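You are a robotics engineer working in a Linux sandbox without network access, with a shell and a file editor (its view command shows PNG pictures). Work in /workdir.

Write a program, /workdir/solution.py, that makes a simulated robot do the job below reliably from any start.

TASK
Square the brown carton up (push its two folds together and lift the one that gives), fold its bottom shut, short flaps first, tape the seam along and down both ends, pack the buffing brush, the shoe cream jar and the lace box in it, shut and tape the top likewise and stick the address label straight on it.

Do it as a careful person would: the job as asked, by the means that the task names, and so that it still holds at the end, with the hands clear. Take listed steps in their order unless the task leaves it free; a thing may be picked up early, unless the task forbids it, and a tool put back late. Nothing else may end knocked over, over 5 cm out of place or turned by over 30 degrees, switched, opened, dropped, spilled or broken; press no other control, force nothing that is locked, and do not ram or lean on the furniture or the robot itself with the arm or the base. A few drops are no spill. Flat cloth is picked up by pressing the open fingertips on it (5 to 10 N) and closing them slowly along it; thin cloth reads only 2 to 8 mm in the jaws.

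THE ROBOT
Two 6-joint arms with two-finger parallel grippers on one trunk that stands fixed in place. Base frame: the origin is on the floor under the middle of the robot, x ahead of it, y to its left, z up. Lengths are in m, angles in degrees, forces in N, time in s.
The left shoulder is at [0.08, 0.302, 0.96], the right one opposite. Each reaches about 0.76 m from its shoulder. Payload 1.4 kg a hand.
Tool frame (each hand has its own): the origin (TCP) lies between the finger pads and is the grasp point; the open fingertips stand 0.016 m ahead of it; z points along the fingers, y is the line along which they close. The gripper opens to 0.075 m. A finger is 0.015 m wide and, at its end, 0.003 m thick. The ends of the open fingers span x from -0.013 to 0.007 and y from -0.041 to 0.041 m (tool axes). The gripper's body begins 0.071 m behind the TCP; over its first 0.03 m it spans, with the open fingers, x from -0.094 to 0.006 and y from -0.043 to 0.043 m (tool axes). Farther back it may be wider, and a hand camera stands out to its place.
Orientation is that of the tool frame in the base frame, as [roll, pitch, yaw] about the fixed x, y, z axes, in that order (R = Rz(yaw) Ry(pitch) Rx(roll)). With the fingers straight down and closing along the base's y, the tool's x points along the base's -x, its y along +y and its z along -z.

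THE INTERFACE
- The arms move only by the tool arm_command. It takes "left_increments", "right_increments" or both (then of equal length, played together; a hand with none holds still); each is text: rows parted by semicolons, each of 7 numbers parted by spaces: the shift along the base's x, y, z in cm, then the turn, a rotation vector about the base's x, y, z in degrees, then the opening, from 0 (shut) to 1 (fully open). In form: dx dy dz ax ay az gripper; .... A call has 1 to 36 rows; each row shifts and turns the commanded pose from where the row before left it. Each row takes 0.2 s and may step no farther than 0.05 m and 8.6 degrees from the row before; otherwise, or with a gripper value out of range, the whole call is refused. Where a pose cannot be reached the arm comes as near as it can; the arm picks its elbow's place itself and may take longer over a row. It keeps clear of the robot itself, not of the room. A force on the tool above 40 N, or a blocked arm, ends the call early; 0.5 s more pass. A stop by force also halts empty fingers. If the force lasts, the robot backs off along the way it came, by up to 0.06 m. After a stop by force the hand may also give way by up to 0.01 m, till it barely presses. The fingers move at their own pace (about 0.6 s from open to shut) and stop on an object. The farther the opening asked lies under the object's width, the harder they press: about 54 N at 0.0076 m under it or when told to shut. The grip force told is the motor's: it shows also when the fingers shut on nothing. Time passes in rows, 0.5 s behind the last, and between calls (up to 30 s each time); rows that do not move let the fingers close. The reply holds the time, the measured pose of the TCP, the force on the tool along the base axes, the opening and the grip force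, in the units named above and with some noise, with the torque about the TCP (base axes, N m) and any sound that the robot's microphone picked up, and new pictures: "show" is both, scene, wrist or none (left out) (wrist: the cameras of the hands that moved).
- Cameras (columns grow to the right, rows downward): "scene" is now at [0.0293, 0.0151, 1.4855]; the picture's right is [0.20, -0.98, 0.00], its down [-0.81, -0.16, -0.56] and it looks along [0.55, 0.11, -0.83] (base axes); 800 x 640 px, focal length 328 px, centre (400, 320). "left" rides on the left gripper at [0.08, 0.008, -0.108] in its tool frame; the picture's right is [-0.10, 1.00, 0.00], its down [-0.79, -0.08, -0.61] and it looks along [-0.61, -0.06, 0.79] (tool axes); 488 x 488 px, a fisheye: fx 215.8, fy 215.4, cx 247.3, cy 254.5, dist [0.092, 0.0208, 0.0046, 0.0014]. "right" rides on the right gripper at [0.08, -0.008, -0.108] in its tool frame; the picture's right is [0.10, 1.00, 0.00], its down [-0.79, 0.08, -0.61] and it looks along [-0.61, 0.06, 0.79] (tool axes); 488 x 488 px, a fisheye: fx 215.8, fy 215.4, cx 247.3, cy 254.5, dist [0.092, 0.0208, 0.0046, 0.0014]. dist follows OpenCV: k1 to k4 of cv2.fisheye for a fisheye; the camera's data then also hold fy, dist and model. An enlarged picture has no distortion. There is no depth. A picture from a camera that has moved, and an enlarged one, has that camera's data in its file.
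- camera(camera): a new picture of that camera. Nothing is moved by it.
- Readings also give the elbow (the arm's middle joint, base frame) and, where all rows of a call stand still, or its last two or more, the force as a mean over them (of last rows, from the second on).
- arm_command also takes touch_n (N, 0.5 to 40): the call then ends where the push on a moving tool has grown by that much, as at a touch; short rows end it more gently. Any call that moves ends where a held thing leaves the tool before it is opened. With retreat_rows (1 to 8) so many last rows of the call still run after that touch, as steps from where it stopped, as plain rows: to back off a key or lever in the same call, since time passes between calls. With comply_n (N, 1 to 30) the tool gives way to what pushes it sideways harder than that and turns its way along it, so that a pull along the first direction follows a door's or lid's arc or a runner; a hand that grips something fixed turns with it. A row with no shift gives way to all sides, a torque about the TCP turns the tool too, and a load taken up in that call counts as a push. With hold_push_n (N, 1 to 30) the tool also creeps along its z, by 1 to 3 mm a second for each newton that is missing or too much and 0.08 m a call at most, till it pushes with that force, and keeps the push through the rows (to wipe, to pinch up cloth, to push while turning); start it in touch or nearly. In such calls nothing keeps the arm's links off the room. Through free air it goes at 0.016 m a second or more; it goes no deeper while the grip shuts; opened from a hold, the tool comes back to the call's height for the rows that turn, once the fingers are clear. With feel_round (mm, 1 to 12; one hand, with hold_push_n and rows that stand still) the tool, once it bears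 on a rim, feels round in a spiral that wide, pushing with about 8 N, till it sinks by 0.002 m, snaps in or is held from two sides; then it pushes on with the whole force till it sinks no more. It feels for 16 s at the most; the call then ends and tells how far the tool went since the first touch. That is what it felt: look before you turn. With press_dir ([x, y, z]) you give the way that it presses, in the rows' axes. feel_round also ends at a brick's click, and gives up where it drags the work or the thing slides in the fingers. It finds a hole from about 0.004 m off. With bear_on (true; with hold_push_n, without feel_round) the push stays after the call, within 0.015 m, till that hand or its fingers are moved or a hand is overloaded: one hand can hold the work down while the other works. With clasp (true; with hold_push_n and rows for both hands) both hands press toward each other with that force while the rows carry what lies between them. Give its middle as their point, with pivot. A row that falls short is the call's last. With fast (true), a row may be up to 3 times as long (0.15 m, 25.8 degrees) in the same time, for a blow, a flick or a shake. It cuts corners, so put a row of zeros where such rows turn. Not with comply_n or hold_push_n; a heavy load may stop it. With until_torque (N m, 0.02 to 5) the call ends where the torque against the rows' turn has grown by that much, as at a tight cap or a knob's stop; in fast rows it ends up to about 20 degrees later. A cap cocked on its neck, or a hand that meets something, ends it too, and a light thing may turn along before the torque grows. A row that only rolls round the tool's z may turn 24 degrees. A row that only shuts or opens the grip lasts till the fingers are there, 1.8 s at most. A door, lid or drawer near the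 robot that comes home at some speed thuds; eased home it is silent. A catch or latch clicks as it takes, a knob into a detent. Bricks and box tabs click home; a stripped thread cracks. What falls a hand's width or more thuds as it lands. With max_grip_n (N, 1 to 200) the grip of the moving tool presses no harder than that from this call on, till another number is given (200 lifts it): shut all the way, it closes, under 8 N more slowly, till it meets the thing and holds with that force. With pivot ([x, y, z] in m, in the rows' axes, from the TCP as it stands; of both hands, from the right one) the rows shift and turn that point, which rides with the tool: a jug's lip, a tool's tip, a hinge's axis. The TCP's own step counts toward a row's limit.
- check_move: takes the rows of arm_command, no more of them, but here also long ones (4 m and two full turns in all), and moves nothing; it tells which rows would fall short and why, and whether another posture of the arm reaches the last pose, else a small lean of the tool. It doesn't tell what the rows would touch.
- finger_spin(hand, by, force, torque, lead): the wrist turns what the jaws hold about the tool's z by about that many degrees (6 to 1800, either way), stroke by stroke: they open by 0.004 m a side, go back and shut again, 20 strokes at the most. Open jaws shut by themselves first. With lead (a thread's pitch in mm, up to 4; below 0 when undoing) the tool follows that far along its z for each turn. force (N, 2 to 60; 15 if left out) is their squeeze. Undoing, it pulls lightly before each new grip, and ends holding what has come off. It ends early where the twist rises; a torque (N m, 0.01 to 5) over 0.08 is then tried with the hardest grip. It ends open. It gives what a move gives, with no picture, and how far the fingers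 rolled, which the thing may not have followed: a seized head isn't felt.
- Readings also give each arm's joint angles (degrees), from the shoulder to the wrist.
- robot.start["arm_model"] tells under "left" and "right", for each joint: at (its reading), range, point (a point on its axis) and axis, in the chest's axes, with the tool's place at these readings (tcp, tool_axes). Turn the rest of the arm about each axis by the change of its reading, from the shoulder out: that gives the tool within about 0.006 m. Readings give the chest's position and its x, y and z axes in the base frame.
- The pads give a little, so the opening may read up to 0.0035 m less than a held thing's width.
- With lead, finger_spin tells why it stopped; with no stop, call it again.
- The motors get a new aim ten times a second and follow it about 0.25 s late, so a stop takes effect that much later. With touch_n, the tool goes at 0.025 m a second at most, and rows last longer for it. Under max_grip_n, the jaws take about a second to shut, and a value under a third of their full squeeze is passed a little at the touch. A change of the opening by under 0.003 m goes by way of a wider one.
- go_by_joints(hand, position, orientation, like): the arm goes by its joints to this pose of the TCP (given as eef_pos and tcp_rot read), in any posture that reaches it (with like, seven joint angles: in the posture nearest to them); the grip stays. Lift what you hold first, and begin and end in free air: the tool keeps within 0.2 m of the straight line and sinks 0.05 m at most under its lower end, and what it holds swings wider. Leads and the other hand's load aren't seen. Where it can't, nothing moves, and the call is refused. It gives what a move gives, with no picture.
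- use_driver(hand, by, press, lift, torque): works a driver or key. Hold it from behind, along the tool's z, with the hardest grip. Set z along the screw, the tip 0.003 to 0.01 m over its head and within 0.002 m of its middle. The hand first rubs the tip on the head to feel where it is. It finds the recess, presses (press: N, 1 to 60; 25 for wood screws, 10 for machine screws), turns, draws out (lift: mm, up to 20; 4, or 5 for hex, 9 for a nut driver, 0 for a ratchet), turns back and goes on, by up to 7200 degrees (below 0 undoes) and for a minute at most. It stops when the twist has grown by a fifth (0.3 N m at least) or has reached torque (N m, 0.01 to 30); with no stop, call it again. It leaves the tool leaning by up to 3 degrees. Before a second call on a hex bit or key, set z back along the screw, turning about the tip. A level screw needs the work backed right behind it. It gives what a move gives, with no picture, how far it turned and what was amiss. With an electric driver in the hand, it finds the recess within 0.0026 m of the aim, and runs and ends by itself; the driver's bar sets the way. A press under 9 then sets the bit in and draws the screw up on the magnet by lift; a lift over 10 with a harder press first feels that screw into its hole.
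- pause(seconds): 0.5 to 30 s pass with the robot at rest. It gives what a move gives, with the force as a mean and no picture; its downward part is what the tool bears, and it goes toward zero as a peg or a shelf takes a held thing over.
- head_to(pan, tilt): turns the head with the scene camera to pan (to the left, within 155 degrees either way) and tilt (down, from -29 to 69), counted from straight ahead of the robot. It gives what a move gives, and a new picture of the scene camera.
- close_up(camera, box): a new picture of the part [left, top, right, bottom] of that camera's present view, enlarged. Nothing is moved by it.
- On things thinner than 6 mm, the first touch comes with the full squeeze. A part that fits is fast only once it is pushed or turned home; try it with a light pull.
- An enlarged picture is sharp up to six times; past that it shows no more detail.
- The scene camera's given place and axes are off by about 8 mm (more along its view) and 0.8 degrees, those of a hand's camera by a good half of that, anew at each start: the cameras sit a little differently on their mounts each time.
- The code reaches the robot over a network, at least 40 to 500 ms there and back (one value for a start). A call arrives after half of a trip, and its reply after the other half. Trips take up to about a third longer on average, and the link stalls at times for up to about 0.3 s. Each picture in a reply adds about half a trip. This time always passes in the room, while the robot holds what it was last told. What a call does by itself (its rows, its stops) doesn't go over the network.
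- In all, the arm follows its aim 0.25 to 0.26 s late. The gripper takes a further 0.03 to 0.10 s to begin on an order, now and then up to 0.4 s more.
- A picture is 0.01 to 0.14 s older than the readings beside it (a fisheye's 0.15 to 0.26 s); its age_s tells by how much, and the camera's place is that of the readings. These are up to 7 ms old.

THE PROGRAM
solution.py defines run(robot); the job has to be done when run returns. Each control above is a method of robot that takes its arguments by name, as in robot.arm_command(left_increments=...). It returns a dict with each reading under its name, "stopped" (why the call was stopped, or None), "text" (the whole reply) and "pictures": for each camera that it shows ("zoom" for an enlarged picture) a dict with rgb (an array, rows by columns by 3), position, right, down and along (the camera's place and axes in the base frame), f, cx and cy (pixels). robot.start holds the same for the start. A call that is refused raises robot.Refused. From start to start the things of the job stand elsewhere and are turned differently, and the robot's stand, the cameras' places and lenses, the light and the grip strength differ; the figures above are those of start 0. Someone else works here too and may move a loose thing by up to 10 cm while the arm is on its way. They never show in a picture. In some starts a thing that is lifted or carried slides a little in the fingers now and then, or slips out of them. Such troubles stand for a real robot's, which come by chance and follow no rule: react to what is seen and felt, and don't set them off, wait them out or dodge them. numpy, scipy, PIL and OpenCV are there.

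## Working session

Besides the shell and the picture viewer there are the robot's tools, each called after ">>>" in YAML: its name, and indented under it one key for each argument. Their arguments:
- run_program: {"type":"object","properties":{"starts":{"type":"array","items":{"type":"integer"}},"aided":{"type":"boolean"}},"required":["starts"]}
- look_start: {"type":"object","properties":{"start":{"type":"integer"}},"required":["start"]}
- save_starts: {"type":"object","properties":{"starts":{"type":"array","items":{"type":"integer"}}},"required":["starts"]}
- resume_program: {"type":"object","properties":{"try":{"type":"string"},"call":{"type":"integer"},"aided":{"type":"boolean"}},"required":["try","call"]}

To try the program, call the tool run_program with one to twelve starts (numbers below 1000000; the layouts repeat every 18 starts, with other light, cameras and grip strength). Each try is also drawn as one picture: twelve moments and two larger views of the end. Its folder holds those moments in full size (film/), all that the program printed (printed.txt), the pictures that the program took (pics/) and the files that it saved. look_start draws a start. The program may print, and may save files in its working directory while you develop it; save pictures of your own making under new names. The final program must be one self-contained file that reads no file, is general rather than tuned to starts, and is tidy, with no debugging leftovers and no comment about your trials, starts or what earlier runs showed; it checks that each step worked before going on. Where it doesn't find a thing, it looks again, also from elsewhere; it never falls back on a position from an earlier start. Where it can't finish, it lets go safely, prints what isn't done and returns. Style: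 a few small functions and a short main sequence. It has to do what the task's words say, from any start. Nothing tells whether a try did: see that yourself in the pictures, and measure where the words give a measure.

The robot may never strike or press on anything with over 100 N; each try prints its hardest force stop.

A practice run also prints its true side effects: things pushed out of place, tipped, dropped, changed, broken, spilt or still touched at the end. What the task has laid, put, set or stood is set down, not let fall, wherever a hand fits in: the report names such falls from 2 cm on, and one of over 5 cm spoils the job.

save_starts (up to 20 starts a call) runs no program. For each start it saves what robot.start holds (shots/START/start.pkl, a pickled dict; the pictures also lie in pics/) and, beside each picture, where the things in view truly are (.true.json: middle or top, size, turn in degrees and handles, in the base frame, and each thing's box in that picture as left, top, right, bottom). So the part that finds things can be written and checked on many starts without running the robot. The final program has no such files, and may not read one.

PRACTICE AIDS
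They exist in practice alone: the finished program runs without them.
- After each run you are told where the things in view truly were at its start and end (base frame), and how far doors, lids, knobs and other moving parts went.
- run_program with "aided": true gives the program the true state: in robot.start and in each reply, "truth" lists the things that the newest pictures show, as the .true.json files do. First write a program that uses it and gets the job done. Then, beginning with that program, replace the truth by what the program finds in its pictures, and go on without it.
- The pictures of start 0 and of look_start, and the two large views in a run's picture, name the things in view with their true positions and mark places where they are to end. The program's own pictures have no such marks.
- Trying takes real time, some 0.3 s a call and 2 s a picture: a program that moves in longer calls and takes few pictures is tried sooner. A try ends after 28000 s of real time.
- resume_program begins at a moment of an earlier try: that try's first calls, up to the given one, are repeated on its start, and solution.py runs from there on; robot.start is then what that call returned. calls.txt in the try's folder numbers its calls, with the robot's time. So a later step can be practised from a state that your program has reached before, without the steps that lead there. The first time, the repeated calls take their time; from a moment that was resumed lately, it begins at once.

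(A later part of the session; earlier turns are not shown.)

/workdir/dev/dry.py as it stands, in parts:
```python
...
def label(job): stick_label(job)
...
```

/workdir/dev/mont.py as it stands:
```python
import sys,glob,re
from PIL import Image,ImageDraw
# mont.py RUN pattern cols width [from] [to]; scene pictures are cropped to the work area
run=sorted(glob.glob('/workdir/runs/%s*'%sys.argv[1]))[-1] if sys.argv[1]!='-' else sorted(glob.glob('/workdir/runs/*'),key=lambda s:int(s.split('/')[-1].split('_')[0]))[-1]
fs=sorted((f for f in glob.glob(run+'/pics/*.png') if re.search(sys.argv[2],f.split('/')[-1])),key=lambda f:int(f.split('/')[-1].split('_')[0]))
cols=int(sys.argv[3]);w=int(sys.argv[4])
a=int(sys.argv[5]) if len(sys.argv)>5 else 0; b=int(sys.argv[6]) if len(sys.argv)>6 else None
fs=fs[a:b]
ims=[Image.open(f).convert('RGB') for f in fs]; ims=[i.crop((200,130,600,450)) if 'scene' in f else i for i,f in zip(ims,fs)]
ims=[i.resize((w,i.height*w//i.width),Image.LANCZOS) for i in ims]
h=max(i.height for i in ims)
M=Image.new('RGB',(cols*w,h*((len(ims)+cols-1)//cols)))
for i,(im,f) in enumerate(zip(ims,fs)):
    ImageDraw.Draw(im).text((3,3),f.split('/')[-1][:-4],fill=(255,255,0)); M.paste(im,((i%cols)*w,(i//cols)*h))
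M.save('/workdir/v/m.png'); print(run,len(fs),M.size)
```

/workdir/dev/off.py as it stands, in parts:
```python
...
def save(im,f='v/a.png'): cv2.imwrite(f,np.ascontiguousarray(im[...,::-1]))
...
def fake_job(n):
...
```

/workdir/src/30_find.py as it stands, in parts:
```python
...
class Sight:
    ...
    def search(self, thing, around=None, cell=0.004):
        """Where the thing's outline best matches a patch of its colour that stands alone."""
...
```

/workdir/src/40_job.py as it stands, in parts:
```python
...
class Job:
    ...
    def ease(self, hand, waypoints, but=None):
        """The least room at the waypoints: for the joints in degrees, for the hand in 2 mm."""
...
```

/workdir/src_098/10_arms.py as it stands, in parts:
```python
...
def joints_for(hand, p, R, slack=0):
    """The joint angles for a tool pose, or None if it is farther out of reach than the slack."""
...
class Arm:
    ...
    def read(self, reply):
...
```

```bash
cd /workdir; sed -i 's/\bcrosser(/cross_matrix(/g' src/00_geometry.py; for s in 111 112 114 122; do echo == $s; cut -c1-200 runs/098_start$s/printed.txt; done; python3 - <<'E'
from PIL import Image, ImageDraw
import glob
ims=[]
for s in (111,112,113,114,118,119,120,121,122):
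    f=sorted(glob.glob('/workdir/runs/098_start%d/pics/*_zoom.png'%s),key=lambda f:int(f.split('/')[-1].split('_')[0]))[-2]
    im=Image.open(f).convert('RGB').resize((533,426)); ImageDraw.Draw(im).text((3,3),str(s),fill=(255,255,0)); ims.append(im)
M=Image.new('RGB',(1600,1280))
for i,im in enumerate(ims): M.paste(im,(i%3*533,i//3*426))
M.save('/workdir/v/m.png')
E
cat src/60_tape*
```

```text
== 111
Trouble: the tape gun has slipped out.
Trouble: stopped in row 6 (right hand): the held thing left the tool; the commanded pose is now the measured one.
Trouble: stopped in row 1 (left hand): the arm was blocked (hand on something outside); the commanded pose is now the measured one.
The carton is packed, taped and labelled.
== 112
Trouble: stopped in row 4 (left hand): the force on the tool passed its limit at 40 N (the readings are from after the stop); the commanded pose is now the measured one.
The carton is packed, taped and labelled.
== 114
Trouble: a pose was out of reach.
The carton is packed, taped and labelled.
== 122
Trouble: the tape gun does not lie right in the fingers.
The carton is packed, taped and labelled.


# ---------------------------------------------------------------- taping

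ROLLER, ROLLER_RADIUS = vec(0.1415, -0.0505, 0.032), 0.012
WALL, TOP = HALF_LENGTH + ROLLER_RADIUS, 0.004 + ROLLER_RADIUS      # where the roller's axis runs
ROLL = disc(0.054, 0.008, 0.056, 0.037, 0.0095)
ROLL_FACE = ROLL[1::2]
TAPE_ON_GUN = [ROLL[ROLL[:, 0] > 0.02], ROLL_FACE, disc(0.0125, 0.008, 0.056, *ROLLER[:2]),
               np.array([(x, y, z) for x, y in ((0.072, 0.0495), (0.1335, -0.0595), ROLLER[:2])
                         for z in (0.008, 0.056)])]
GUN_LIFTED = to(vec(0.42, -0.4, 0.91), rot(Z, -140) @ TAPING.R, at=TCP)


class Taper:
    """Steers the roller of the held gun along the seam, from the carton's right end to its left.

    The roller's place is told by how far along the seam and how far up it is, and the gun's slope.
    """

    def __init__(self, job):
        self.job, self.bot, self.arm = job, job.bot, job.bot.right
        self.hold = TAPING.R            # the tool's axes in the gun's
        self.steer, self.ray, self.place, self.rips = FREE, None, (-0.2, 0.03, 88), 0

    def pose(self, along, up, slope, push=FREE):
        lid, nose = self.job.carton, -vec(0, cos(slope), sin(slope))
        return to(lid.at(0, along, up), lid.axes @ frame(-X, nose) @ self.hold, push=push)

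    def fly(self, *way, speed=0.04):
        """Takes the roller through the air."""
        self.steer, self.place = FREE, way[-1]
        self.bot.go(right=[self.pose(*place) for place in way], speed=speed)
        self.bot.settle('right')

    def correct(self, shift):
        """Takes the roller to be so far from where it was thought to be."""
        self.arm.use(self.arm.at + self.arm.true_R.T @ shift)

    def see_gun(self):
        """Corrects the roller's place by a picture. Tells whether the gun lies fit for use."""
        roller, axes = self.arm.now(), self.arm.true_R @ self.hold.T
        sight = self.job.sight(roller - 0.06 * axes[:, 0], 0.13)
        self.ray = unit(roller - sight.view.position)
        across = frame(self.ray, Z)[:, :2]
        orange = (sight.masks['tape'] + sight.masks['carton']) / 2 - 0.45
        evidence = orange - 0.5 * sight.masks['table']

        def placed(parts, x):
            return [self.arm.true_p + across @ x[:2] + (part - TAPING.p) @ (axes @ rot(Y, x[2])).T
                    for part in parts]

        def score(x):
            return (sight.covered(evidence, placed(TAPE_ON_GUN, x))[0]
                    - 2 * sight.covered(orange, placed([ROLL_FACE], x))[0]
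                    - np.sum((x / (0.0007, 0.0007, 0.7)) ** 2))

        x = max((climb(score, (0, 0, tilt), (0.005, 0.005, 2)) for tilt in range(-8, 33, 8)),
                key=score)
        if (abs(x) > (0.02, 0.02, 8)).any() or sight.share('carton', placed(TAPE_ON_GUN, x)) < 0.5:
            print('Trouble: the tape gun does not lie right in the fingers.')
            return False
        self.correct(placed([ROLLER], x)[0] - roller)
        self.hold = rot(Y, -x[2]) @ self.hold
        return True

    def roll(self, place, normal, press=0, tries=1):
        """Goes to a place on the seam and presses against the face with that outward normal.

        Tells whether the carton slides away from that.
        """
        axes, self.place = self.job.carton.axes, place
        outwards, sideways, onwards = axes @ normal, axes[:, 0], axes @ np.cross(normal, X)
        for _ in range(tries):
            self.bot.go(right=self.pose(*place, self.steer - outwards * press), speed=0.04)
            self.rips += self.bot.heard('rip')
            lag = self.arm.lag() - outwards * (outwards @ self.arm.lag())
            if normal is Y:     # here a push along the face would ease the roller off it
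                self.arm.correct(joints=3)
            else:
                wanted = self.steer + 0.5 * self.arm.stiffness() @ lag
                self.steer = (onwards * np.clip(wanted @ onwards, -0.5, 1.5)
                              + sideways * np.clip(wanted @ sideways, -1.5, 1.5))
            if norm(lag) < 0.005:
                break
        check_hold(self.job, 'right')
        require(norm(self.arm.lag()) < 0.03, 'the roller has left its way')
        slides = normal is not Z and press > 3 and outwards @ self.arm.lag() > 0.004
        if slides:
            self.correct(self.arm.lag() * (1, 1, 0))
        return slides

    def touch(self, place, normal, way=None):
        """Sets the roller lightly on a face, and corrects its place, along the way, by that."""
        outwards = self.job.carton.axes @ normal
        way = outwards if way is None else way / (way @ outwards)
        self.roll(place, normal)
        self.roll(place, normal, 1.8)
        self.correct(way * np.clip(outwards @ self.arm.lag(), -0.01, 0.01))
        self.roll(place, normal, 1.8)
        self.roll(place, normal, 3.2, tries=2)

    def run(self, end, normal, press):
        """Rolls on to a place in short steps."""
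        start, end = vec(*self.place), vec(*end)
        for t in np.linspace(0, 1, int(norm((end - start)[:2]) / 0.011) + 2):
            if self.roll(mix(start, end, t), normal, press, tries=2) and press > 5:
                press -= 0.4

    def stick(self, end, normal, press):
        """Rolls over a stretch, harder each time, till tape is heard to come. Gives that press."""
        start, rips = self.place, self.rips
        for press in press + np.arange(4) * 0.8:
            self.run(end, normal, press)
            if self.rips > rips:
                return press
            self.roll(start, normal, 1)
        raise Failed('the tape does not stick')


def lay_tape(job, taper):
    """Rolls the tape up the right end, along the seam and down the left end."""
    bot, lid = job.bot, job.carton
    holding_R, spot = lid.axes @ aim(-133, 26), lid.at(0.055, 0.02, 0.012)
    taper.fly((-0.145, -0.058, 88))
    taper.touch((-WALL, -0.058, 88), -Y, taper.ray)
    taper.run((-WALL, -0.009, 88), -Y, taper.stick((-WALL, -0.029, 88), -Y, 5))
    taper.fly((-WALL - 0.002, 0.004, 88), (-0.122, 0.022, 88), (-0.099, 0.023, 88))
    taper.touch((-0.099, TOP, 88), Z)
    taper.run((-0.04, TOP, 88), Z, 6)
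    bot.go(to(push=FREE), speed=0.05)
    bot.go([to(bot.left.p + lid.axes @ vec(0, 0.03, 0.02)),
            to(spot + Z * 0.02 - holding_R[:, 2] * 0.06, holding_R, 0, at=TIP)], spin=60)
    taper.run((-0.01, TOP, 82), Z, 6)
    taper.run((0.075, TOP, 40), Z, 6)
    bot.go([to(spot + Z * 0.012), to(spot), to(push=-Z * 10)], speed=0.06)
    taper.touch((0.075, TOP, 36), Z)
    taper.run((0.102, TOP, 36), Z, 5.5)
    taper.fly((0.106, TOP, 36), (0.12, 0.02, 36), (0.133, 0.004, 36), (0.132, -0.008, 36))
    bot.go(to(push=lid.axes[:, 1] * 2 - Z * 10))
    taper.touch((WALL, -0.008, 36), Y)
    taper.stick((WALL, -0.06, 36), Y, taper.stick((WALL, -0.035, 36), Y, 4.2))
    taper.fly((WALL, -0.055, 36))


def cut_tape(job, taper):
    """Takes the left hand away and draws the gun off the carton, which cuts the tape."""
    bot, left = job.bot, job.bot.left
    along, up, slope = taper.place
    taper.fly(taper.place)
    bot.go([to(push=FREE, at=TIP), to(left.now() + Z * 0.03 - left.R[:, 2] * 0.08),
            to(vec(0.42, 0.25, 0.97), aim(-40, 60))], spin=60)
    if along > 0.11:
        taper.fly((WALL + 0.002, up, 60), (0.14, -0.04, 60), (0.16, -0.02, 60), (0.17, 0, 60),
                  (0.17, 0.06, 62))
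    else:
        taper.fly((along - 0.005, 0.08, max(slope, 60)))
    bot.go(right=taper.pose(min(along, 0), 0.08, 80))


@contextmanager
def gun_in_hand(job):
    """Holds the gun's roller before the carton's right end, and lays the gun down afterwards."""
    bot, taper = job.bot, Taper(job)
    pick(job, GUN, [TAPING])
    bot.right.load = 4, bot.right.load[1]
    upright = to(job.carton.at(-0.05, -0.23, 0.19), taper.pose(*taper.place)['R'])
    bot.go(right=[GUN_LIFTED, upright], spin=40)
    bot.right.use(TAPING.R.T @ (ROLLER - TAPING.p))
    try:
        taper.fly(taper.place, speed=0.2)
        job.see_carton()
        taper.fly((-0.175, -0.03, 88), speed=0.1)
        yield taper
    finally:
        bot.go(right=taper.pose(-0.2, 0.08, 88))
        bot.travel(right=GUN_LIFTED)
        put(job, 'right', job.gun_stand)


def tape(job):
    """Tapes the seam that the left hand holds shut, and down both ends."""
    bot = job.bot
    job.see_carton()
    for _ in range(3):
        with gun_in_hand(job) as taper:
            if taper.see_gun():
                try:
                    lay_tape(job, taper)
                finally:
                    cut_tape(job, taper)
                break
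    require(taper.rips, 'the tape gun does not stay put in the fingers')
    bot.travel(READY, READY)
    sight = job.see_carton()[0]
    seam = [job.carton.placed(block(0.02, 0.05, 0.004, 0.004, 0, y)) for y in (-0.08, 0, 0.08)]
    require(all(sight.share('tape', [part]) > 0.4 for part in seam), 'the seam is not taped')


def seal(job):
    if not job.places[GUN].near(job.gun_stand, 0.04, 15):
        park_gun(job)
    shut_long_flaps(job)
    tape(job)


# ---------------------------------------------------------------- the label

LABEL_ASIDE = -0.036        # of the seam


def take_label(job):
    """Pinches the end of the label that stands out of the feeder, and peels it off."""
    bot, label = job.bot, job.find(LABEL, job.places[LABEL])

    def way(slant):
        R = label.axes @ aim(*slant, -90)
        return [to(label.at(x, 0, 0.075 + z), R, grip, at=TIP) for x, z, grip in (
            (-0.094, 0.05, 0.4), (-0.074, 0, 0.4), (-0.044, 0, 0.4), (-0.042, 0.012, 0),
            (-0.029, 0.06, 0), (-0.014, 0.1, 0), (-0.084, 0.13, 0))]

    slant = max(product((0, -10, 10, -20), (38, 42, 46, 50)),
                key=lambda slant: min(job.ease('left', way(slant), but=LABEL), 6))
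    over, before, at_end, shut, *off = way(slant)
    bot.travel(over)
    bot.go(before)
    bot.settle('left', tries=2)
    bot.go(at_end, speed=0.05)
    bot.settle('left')
    bot.go(shut, speed=0.02)
    bot.pause(0.6)
    bot.go(off, speed=0.05)
    return slant


def stick_label(job):
    """Lays the label lengthwise on the near half of the top and presses it on."""
    bot, lid = job.bot, job.carton
    turn, dip = take_label(job)

    def laying(along, up, grip=0):
        return to(lid.at(LABEL_ASIDE, along, up), lid.axes @ aim(turn - 90, dip, -90), grip, at=TIP)

    def pressing(along, up, press=0):
        return to(lid.at(LABEL_ASIDE, along, 0.004 + up), lid.axes @ aim(35, 50), 0, -Z * press,
                  at=TIP)

    def press(along, stay=False):
        way = [pressing(along, 0.025), pressing(along, 0)]
        bot.go(right=[*way, pressing(along, 0, 6)], speed=0.06)
        if not stay:
            bot.go(right=way[::-1], speed=0.06)

    bot.go([to(vec(0.4, 0.12, 0.98), laying(0, 0)['R']), laying(0.044, 0.12)],
           pressing(-0.12, 0.08))
    bot.settle(tries=2)
    bot.go(laying(0.044, 0.016), speed=0.05)
    bot.settle('left')
    press(-0.04)
    press(-0.005, stay=True)
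    bot.go([laying(0.044, 0.016, 0.15), laying(0.074, 0.017, 0.15), laying(0.094, 0.08, 0.15)],
           speed=0.04)
    bot.go(to(vec(0.4, 0.2, 0.98)), [pressing(-0.005, 0), pressing(-0.005, 0.025)])
    press(0.04)
    bot.go(right=pressing(-0.12, 0.08))
    bot.travel(READY, READY)


def label_turn(job):
    """By how much the label on the carton is turned against it, or None if there is none."""
    sight = job.see_carton()[0]

    def shape(x):
        return [job.carton.placed(block(0.076, 0.114, 0.004, 0.004) @ rot(Z, x[2]).T + (*x[:2], 0))]

    if sight.share('white', [job.carton.placed(block(0.14, 0.2, 0.004, 0.004))]) < 0.1:
        return None
    return sight.fit('white', shape, [(LABEL_ASIDE, 0, 0)], (0.006, 0.006, 4))[2]


def label(job):
    if label_turn(job) is None:
        stick_label(job)
    turn = label_turn(job)
    require(turn is not None, 'the label is not on the carton')
    require(abs(turn) < 10, 'the label is not straight')
```

View /workdir/v/m.png

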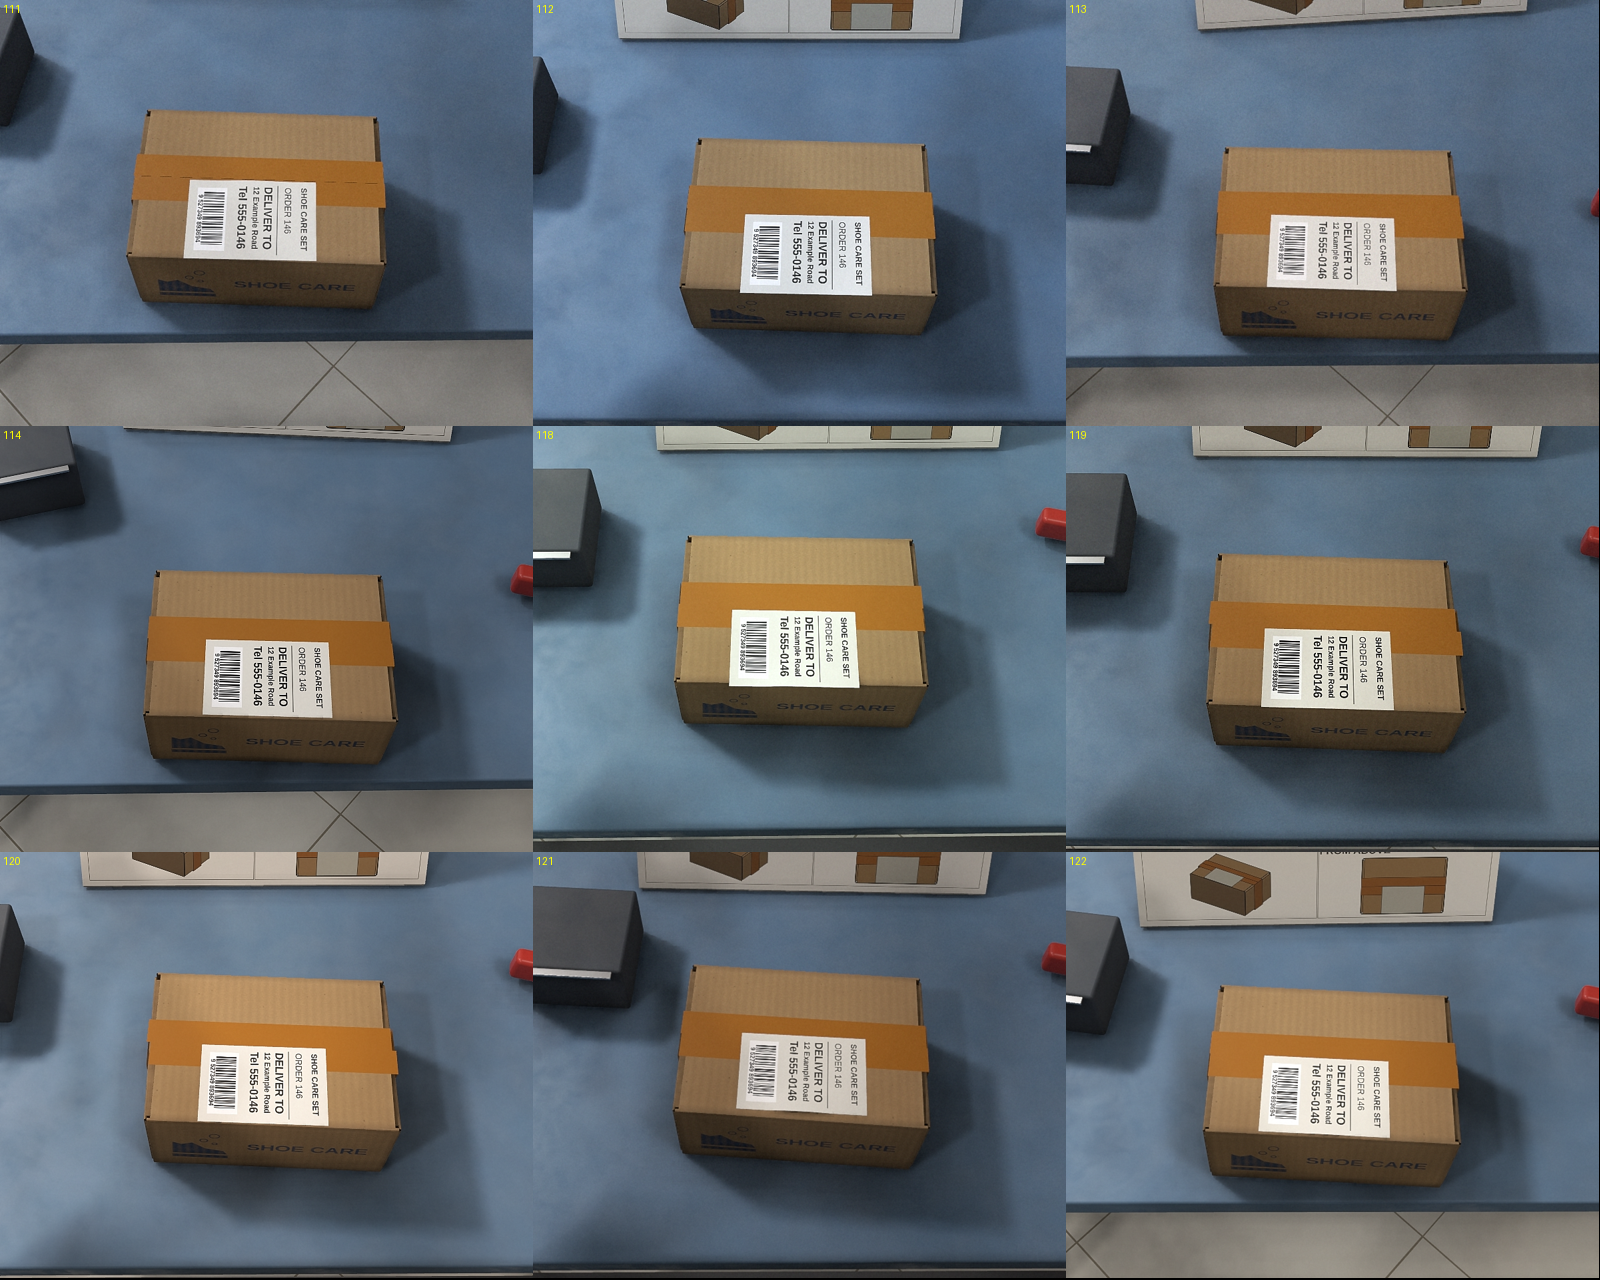

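```bash
cd /workdir; sed -i 's/^LABEL_ASIDE = -0.036 /LABEL_ASIDE = -0.033 /' src/60_tape.py; python3 - <<'E'
import re
for s in (111,112,114,113):
    C=[l.split() for l in open('/workdir/runs/098_start%d/calls.txt'%s) if re.match(r'\d+ ',l)]
    t=0; out=''
    for c in C:
        dt=float(c[1])-t; t=float(c[1]); k=c[3]
        out+={'arm_command':'%d'%min(round(dt),9),'pause':'p' if dt<5 else 'P','close_up':'Z','camera':'c'}.get(k,'?')
    print(s,len(C))
    for i in range(100,len(out),100): print('  ',i,' '.join(out[j:j+10] for j in range(i,i+100,10)))
E
python3 dev/mont.py 098_start111 'zoom|right' 8 240 -56
```

```text
111 827
   100 ZZZZZZ4411 pc22p22111 12311pc211 p211111pc1 211pc211p2 6111125Z14 Z4411pc212 p22111122Z Z411314ZZ2 1121122314
   200 234P3212ZZ 712224Z611 25234ZZZ51 42Z2142Z21 14P211Z211 4P211Z4211 314222ZZ21 12134212Z3 1314Z511pc 212p2411Z2
   300 1Z21111111 1111121111 1111111123 1111111111 1113111111 1121111111 1111111211 1112111111 1111451224 2111124ZZ6
   400 12423ZZ611 25234ZZZ51 125234ZZ31 1pc212p2Z4 2121121114 64511pc212 p2Z3213112 1154411pc2 12p2Z82121 121165Z514
   500 2Z2142Z211 4P211Z2114 P211Z32113 14212ZZ211 2134212Z31 314Z511pc2 11p211111p c22p2411Z3 1Z31111111 1111121111
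   600 1111111111 1311111111 1111131111 1111112111 1351224211 12121142Z4 1331314Z51 1pc1111pc2 12p2411Z21 Z211111111
   700 1111311111 1111111123 1111111111 1113111111 1121111111 1111111111 1145122431 11124ZZZ51 11112p4611 3142242322
   800 4ZZ612423Z 511pc22p26 111122Z       
112 676
   100 ZZZZZZ4211 pc211p2611 2125Z14Z43 11pc212p22 111122ZZ31 1414ZZ2112 1112231423 4P3212ZZ61 125234ZZZ5 142Z2142Z2
   200 114P211Z21 14P311Z321 1314212ZZ2 112134212Z 31314Z511p c211p2411Z 21Z2111111 1111112111 1111111111 2311111111
   300 1111131111 1111111121 1111111111 1111111145 1224211112 4ZZ612423Z Z61125234Z ZZ51125234 ZZ211pc22p 2Z42121121
   400 11464211pc 22p2Z52121 121164311p c212p2Z321 31121164Z5 142Z2142Z2 114P211Z21 14P212Z421 1314212ZZ2 11234212Z4
   500 1314Z511pc 211p2411Z2 1Z21111111 1111111311 1111111111 1231111111 1111113111 1111121111 1111111111 1111145122
   600 42111124ZZ Z511111111 1214ZZ5111 212p461131 423423224Z Z612424Z51 1pc211p261 12122Z  
114 726
   100 ZZZZZZ4411 pc144Z4411 pc213p2211 11241pc211 p26111124Z 24Z4411pc2 3p24111125 ZZ411514ZZ 411314ZZ41 1314ZZ4112
   200 15ZZ411214 ZZ411214ZZ 3112111122 314234P321 2ZZ6112523 4ZZZ5142Z2 142Z2114P3 11Z3114P22 2Z42113141 12ZZ211213
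   300 4212Z41324 Z511pc211p 2411Z21Z21 1111111111 1211111111 1111112311 1111111111 1311111111 3111111111 1111111111
   400 4512243121 124ZZ61242 3ZZ6112523 5ZZZ511252 34ZZ411pc2 13p2Z82121 1211146441 1pc213p2Z2 2121121154 211pc213p2
   500 Z521212116 5Z5142Z214 2Z2114P311 Z2114P211Z 3211314212 ZZ21121342 12Z31314Z5 11pc211p24 1Z31Z31111 1111111131
   600 1111111111 1112311111 1111111132 1111111111 2111111111 1111111114 5122431111 24ZZZ51112 12p4611314 222121244Z
   700 ZZ612333Z5 1pc211p261 11122Z       
113 675
   100 ZZZZZZ4511 pc212p2211 112511pc21 1p26112124 Z24Z4411pc 213p221111 22ZZ411414 ZZ31121111 32314234P3 212ZZ61125
   200 235ZZZ5142 Z2142Z3114 P321Z2114P 321Z421131 4212ZZ2112 144212Z313 14Z511pc21 2p2411Z21Z 3111111111 1111211111
   300 1111111123 1111111111 1113111111 1113111111 1111111111 1145122431 11124ZZ612 433ZZ61125 235ZZZ5112 5235ZZ311p
   400 c212p2Z521 3112111464 211pc213p2 Z521311221 54211pc212 p2Z6213112 2165Z5142Z 2142Z2114P 311Z2114P3 12Z3211314
   500 212ZZ31131 34212Z4131 4Z51pc211p 2411Z31Z31 1111111111 1211111111 1111112311 1111111111 1311111111 3111111111
   600 1111111114 5122431211 24ZZZ51111 12p4611314 23423224ZZ 612423Z511 pc211p2611 1123Z  
/workdir/runs/098_start111 56 (1920, 1680)
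```

View /workdir/v/m.png

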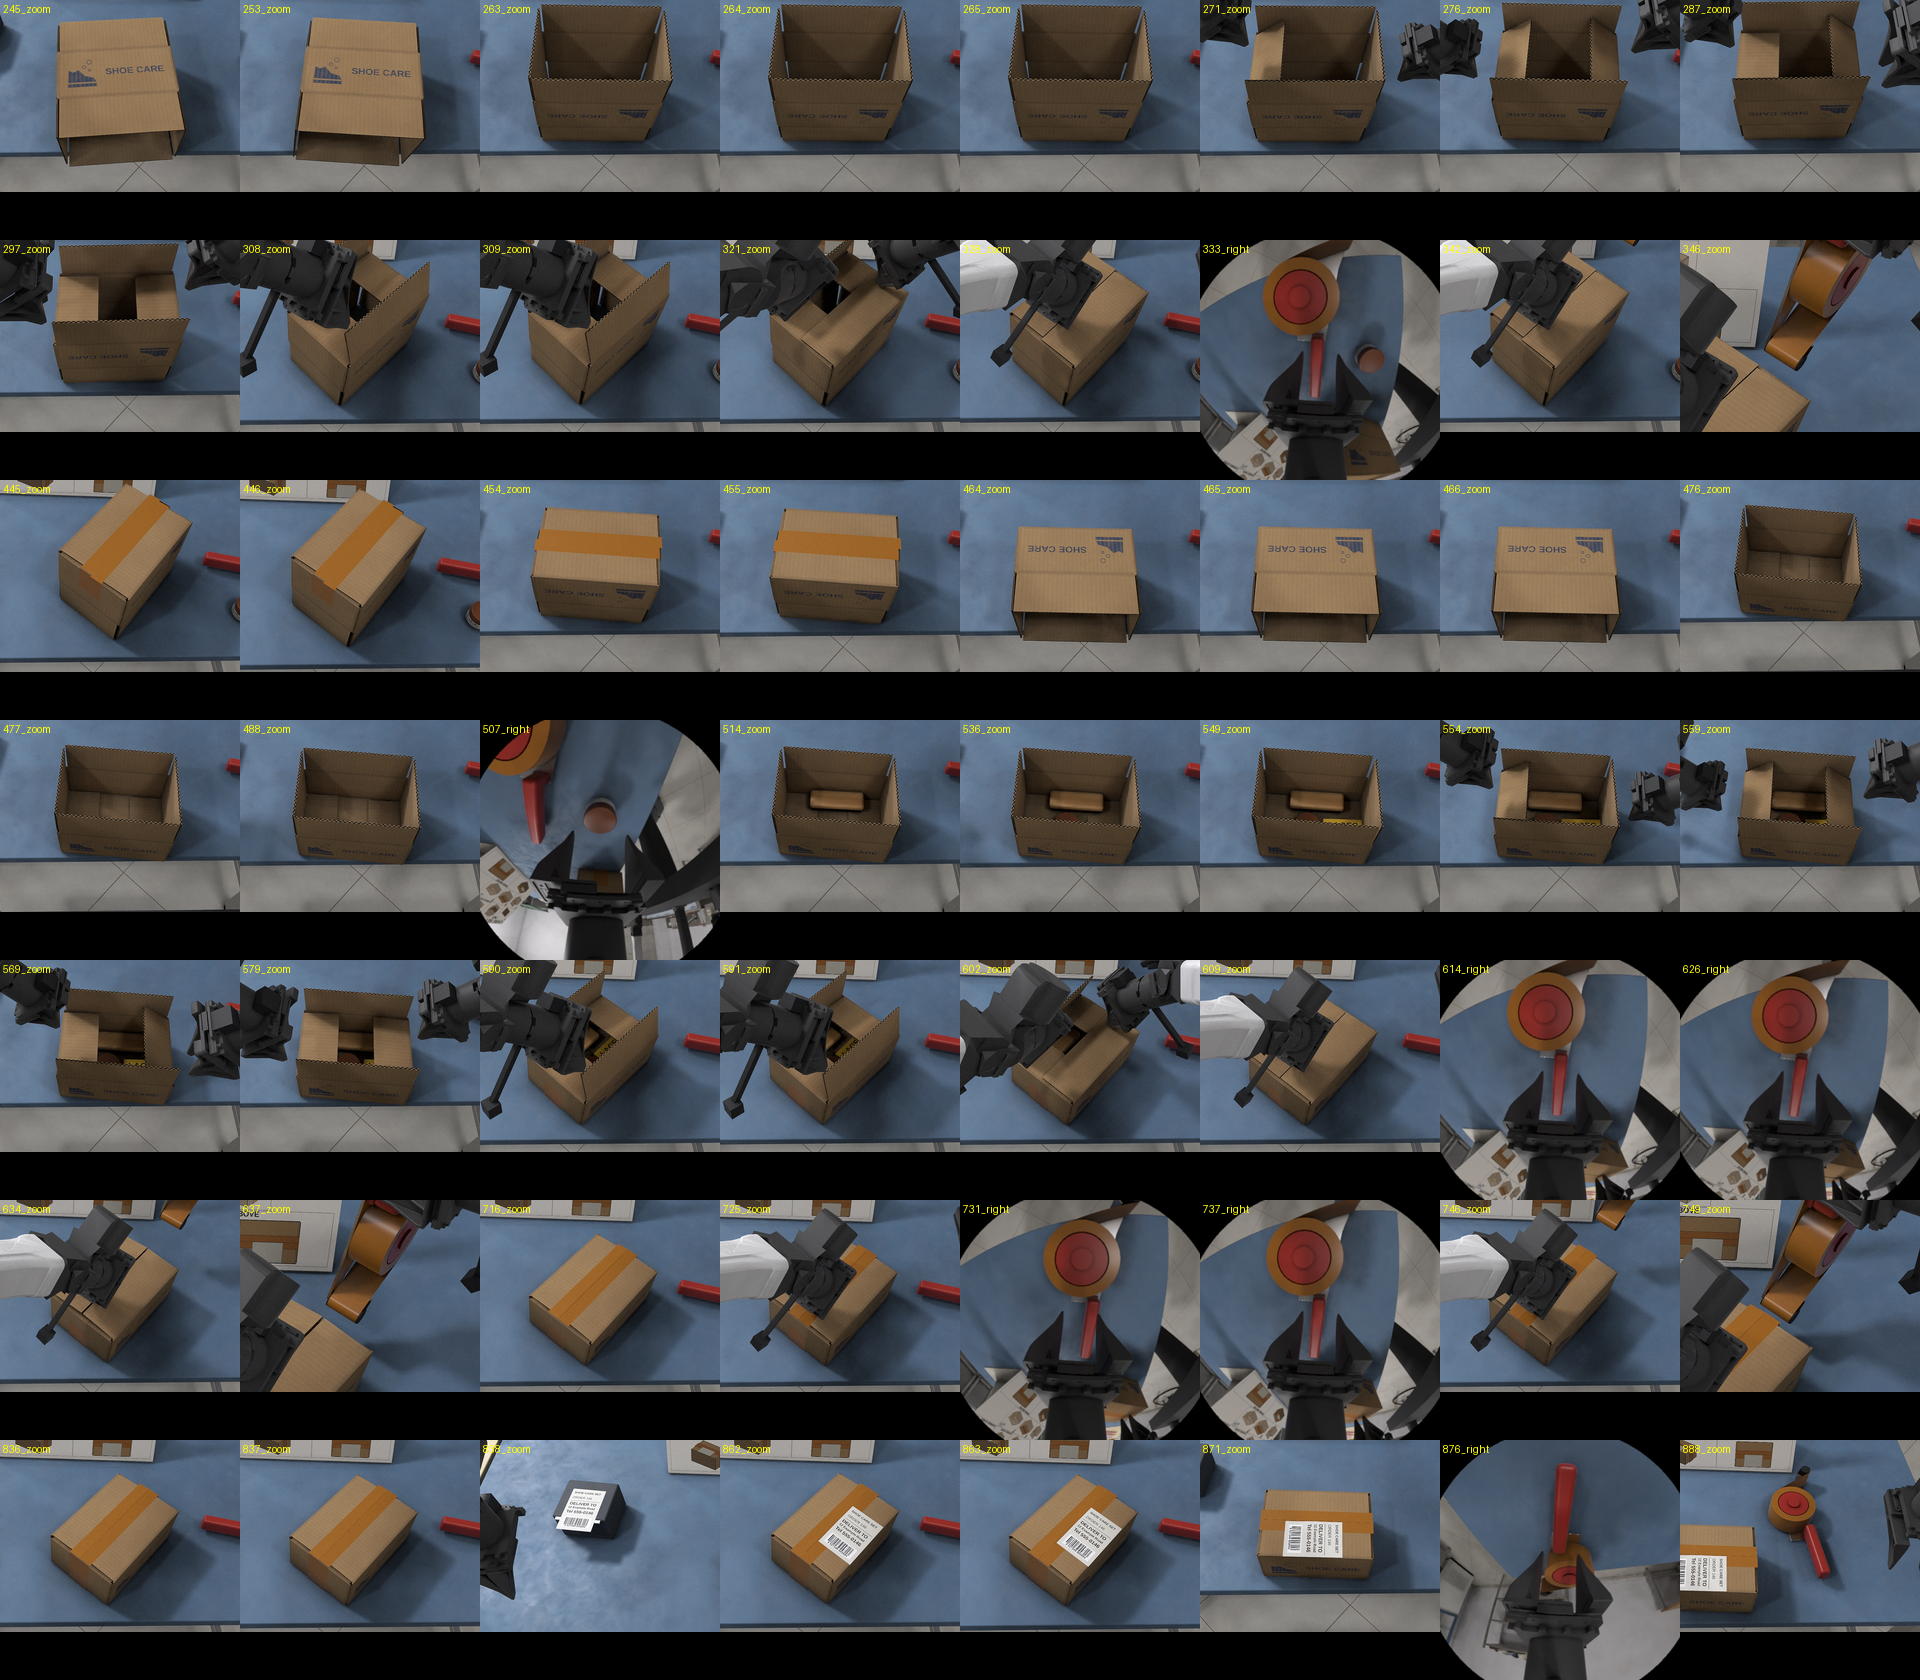

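```bash
cd /workdir; python3 - <<'E'
import glob,re,collections
D=collections.defaultdict(list)
for f in sorted(glob.glob('runs/095_*/log.txt')):
    step=None
    for l in open(f):
        m=re.search(r'== (\d+) ',l)
        if m: step=int(m[1])
        m=re.search(r'\. (\w+):(\d+) (.*)',l)
        if m:
            for part in m[3].split('|'):
                o=re.search(r'off (\d+)/(\d+)',part)
                if o: D[step,m[1],m[2],part.strip()[0]].append((int(o[1]),int(o[2])))
for k,v in D.items(): print(k,len(v),'max',max(a for a,b in v),max(b for a,b in v),sorted(a for a,b in v)[-12:])
E
grep -h "blocked\|force on\|out of reach" runs/09[345]_*/log.txt | cut -c1-260 | head -20
```

```text
(12, 'shut_long_flaps', '1605', 'l') 10 max 76 12 [70, 71, 71, 72, 73, 73, 73, 75, 76, 76]
(12, 'shut_long_flaps', '1606', 'l') 12 max 117 21 [110, 110, 112, 112, 112, 112, 113, 113, 114, 116, 117, 117]
(12, 'lay_tape', '1738', 'l') 12 max 91 17 [85, 86, 87, 87, 88, 88, 89, 89, 89, 89, 91, 91]
(12, 'lay_tape', '1742', 'l') 12 max 98 19 [92, 93, 93, 94, 95, 95, 96, 96, 96, 96, 97, 98]
(5, 'crack', '1310', 'r') 3 max 75 17 [71, 74, 75]
(12, 'shut_long_flaps', '1597', 'r') 11 max 75 14 [71, 71, 72, 73, 73, 74, 74, 74, 74, 74, 75]
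(24, 'shut_long_flaps', '1597', 'r') 11 max 81 15 [75, 76, 77, 77, 78, 78, 78, 78, 79, 80, 81]
(24, 'shut_long_flaps', '1605', 'l') 11 max 80 12 [70, 71, 72, 73, 74, 74, 74, 75, 77, 77, 80]
(24, 'shut_long_flaps', '1606', 'l') 11 max 122 20 [113, 113, 114, 114, 116, 116, 117, 118, 119, 121, 122]
(24, 'lay_tape', '1738', 'l') 11 max 93 17 [85, 86, 86, 88, 88, 88, 88, 89, 90, 92, 93]
(24, 'lay_tape', '1742', 'l') 11 max 102 19 [93, 93, 95, 95, 97, 97, 97, 98, 98, 101, 102]
[180 t294]   >> ['stopped in row 17 (left hand): the force on the tool passed its limit at 40 N (the readings are from after the stop); the commanded pose is now the measured one']
[180 t294] FAILED ('stopped in row 17 (left hand): the force on the tool passed its limit at 40 N (the readings are from after the stop); the commanded pose is now the  [('together', 343), ('go', 330)]
[674 t1173]   >> ["left hand out of reach, approached as far as the arm can: row 24 (row 24: the arm would meet the robot's body; short by 0.017 m and 1.0 degrees)"]
[674 t1173] FAILED ('a pose was out of reach',) [('together', 343), ('go', 330)]
[570 t1018]   >> ["left hand out of reach, approached as far as the arm can: row 22 (row 22: the arm would meet the robot's body; short by 0.01 m and 0.0 degrees)"]
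[570 t1018] FAILED ('a pose was out of reach',) [('together', 343), ('go', 330)]
[580 t1037]   >> ["left hand out of reach, approached as far as the arm can: row 21 (row 21: the arm would meet the robot's body; short by 0.005 m and 0.0 degrees)"]
[580 t1037] FAILED ('a pose was out of reach',) [('together', 343), ('go', 330)]
[590 t1055]   >> ["left hand out of reach, approached as far as the arm can: row 21 (row 21: the arm would meet the robot's body; short by 0.01 m and 0.0 degrees)"]
[590 t1055] FAILED ('a pose was out of reach',) [('together', 343), ('go', 330)]
[451 t748]   >> ['stopped in row 6 (left hand): the arm was blocked (hand on something outside); the commanded pose is now the measured one']
[451 t748] FAILED ('stopped in row 6 (left hand): the arm was blocked (hand on something outside); the commanded pose is now the measured one',) [('lower', 1174), ('move', 339), ('go', 330)]
[185 t324]   >> ['stopped in row 14 (right hand): the force on the tool passed its limit at 40 N (the readings are from after the stop); the commanded pose is now the measured one']
[185 t324] FAILED ('stopped in row 14 (right hand): the force on the tool passed its limit at 40 N (the readings are from after the stop); the commanded pose is now the [('crack', 1307), ('go', 330)]
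[193 t272] FAILED ('the buffing brush is out of reach',) [('set_aside', 1152), ('shift', 1081), ('pick', 1027), ('hover', 994)]
[266 t350]   >> ['left hand out of reach, approached as far as the arm can: row 4 (row 4: joint 4 at its end (1 is at the shoulder); short by 0.007 m and 0.0 degrees)']
[266 t350] FAILED ('a pose was out of reach',) [('back_off', 1934), ('move', 340), ('go', 331)]
[337 t434] FAILED ('the buffing brush is out of reach',) [('set_aside', 1152), ('shift', 1081), ('pick', 1027), ('hover', 994)]
[164 t244]   >> ['stopped in row 1 (left hand): the force on the tool passed its limit at 40 N (the readings are from after the stop); the commanded pose is now the measured one']
[164 t244] FAILED ('stopped in row 1 (left hand): the force on the tool passed its limit at 40 N (the readings are from after the stop); the commanded pose is now the m [('release', 1063), ('move', 340), ('go', 331)]
```

```bash
cd /workdir; cat > /tmp/t.py <<'E'
exec(open('/workdir/dev/off.py').read())
for n in range(18):
    job=fake_job(n); label=job.places[LABEL]; job.places={LABEL:label}
    def way(slant):
        R = label.axes @ aim(*slant, -90)
        return [to(label.at(x, 0, 0.075 + z), R, grip, at=TIP) for x, z, grip in (
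            (-0.094, 0.05, 0.4), (-0.074, 0, 0.4), (-0.044, 0, 0.4), (-0.042, 0.012, 0),
            (-0.029, 0.06, 0), (-0.014, 0.1, 0), (-0.084, 0.13, 0))]
    slant = max(product((0, -10, 10, -20), (38, 42, 46, 50)), key=lambda slant: min(job.ease('left', way(slant), but=LABEL), 6))
    w=way(slant)[3]; q=joints_for('left',w['p']-w['R']@TIP,w['R']); print(n,np.round(label[:3],3),slant,'%.0f'%job.ease('left', way(slant), but=LABEL),q.round())
E
python3 /tmp/t.py; ls runs/098_start112/pics | tail -22 | grep png | tr '\n' ' '; python3 dev/mont.py 098_start112 'zoom' 4 480 -10 -2
```

```text
0 [ 0.59   0.418 14.   ] (0, 38) 30 [-18.  30. 128. -30.  87.  87.]
1 [ 0.502  0.29  15.   ] (0, 38) 13 [  4.  15. 154. -39. 105. 102.]
2 [0.532 0.335 0.   ] (0, 38) 22 [-15.  21. 143. -36.  78.  81.]
3 [ 0.567  0.34  -7.   ] (0, 38) 30 [-17.  28. 131. -28.  71.  74.]
4 [0.482 0.335 0.   ] (0, 38) 12 [-18.  15. 155. -40.  76.  79.]
5 [0.63 0.27 0.  ] (0, 38) 29 [ -2.  34. 121. -26.  89.  89.]
6 [ 0.658  0.223 14.   ] (0, 38) 9 [ 11.  38. 111. -18. 110. 106.]
7 [ 0.428  0.342 -1.   ] (0, 42) 7 [-24.   4. 162. -31.  71.  72.]
8 [0.582 0.335 0.   ] (0, 38) 30 [-13.  28. 131. -30.  80.  82.]
9 [0.532 0.235 0.   ] (0, 38) 19 [  5.  20. 146. -38.  94.  93.]
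10 [0.482 0.235 0.   ] (0, 38) 9 [  6.  13. 157. -43.  95.  94.]
11 [0.482 0.235 0.   ] (0, 38) 9 [  6.  13. 157. -43.  95.  94.]
12 [0.482 0.285 0.   ] (0, 38) 9 [ -6.  13. 157. -42.  85.  86.]
13 [ 0.496  0.193 -4.   ] (0, 38) 14 [ 12.  16. 152. -40.  96.  95.]
14 [ 0.517  0.237 -8.   ] (0, 38) 18 [ -1.  19. 148. -38.  83.  85.]
15 [  0.639   0.336 -22.   ] (0, 38) 30 [-19.  43. 100.  -7.  59.  62.]
16 [ 0.574  0.214 13.   ] (0, 38) 6 [ 15.  26. 133. -28. 112. 108.]
17 [ 0.54   0.296 31.   ] (-20, 38) 15 [  3.  21. 144. -36. 101.  98.]
575_zoom.png 664_zoom.png 665_zoom.png 666_zoom.png 681_zoom.png 682_zoom.png 707_zoom.png 708_zoom.png 715_zoom.png 720_right.png 733_zoom.png /workdir/runs/098_start112 8 (1920, 768)
```

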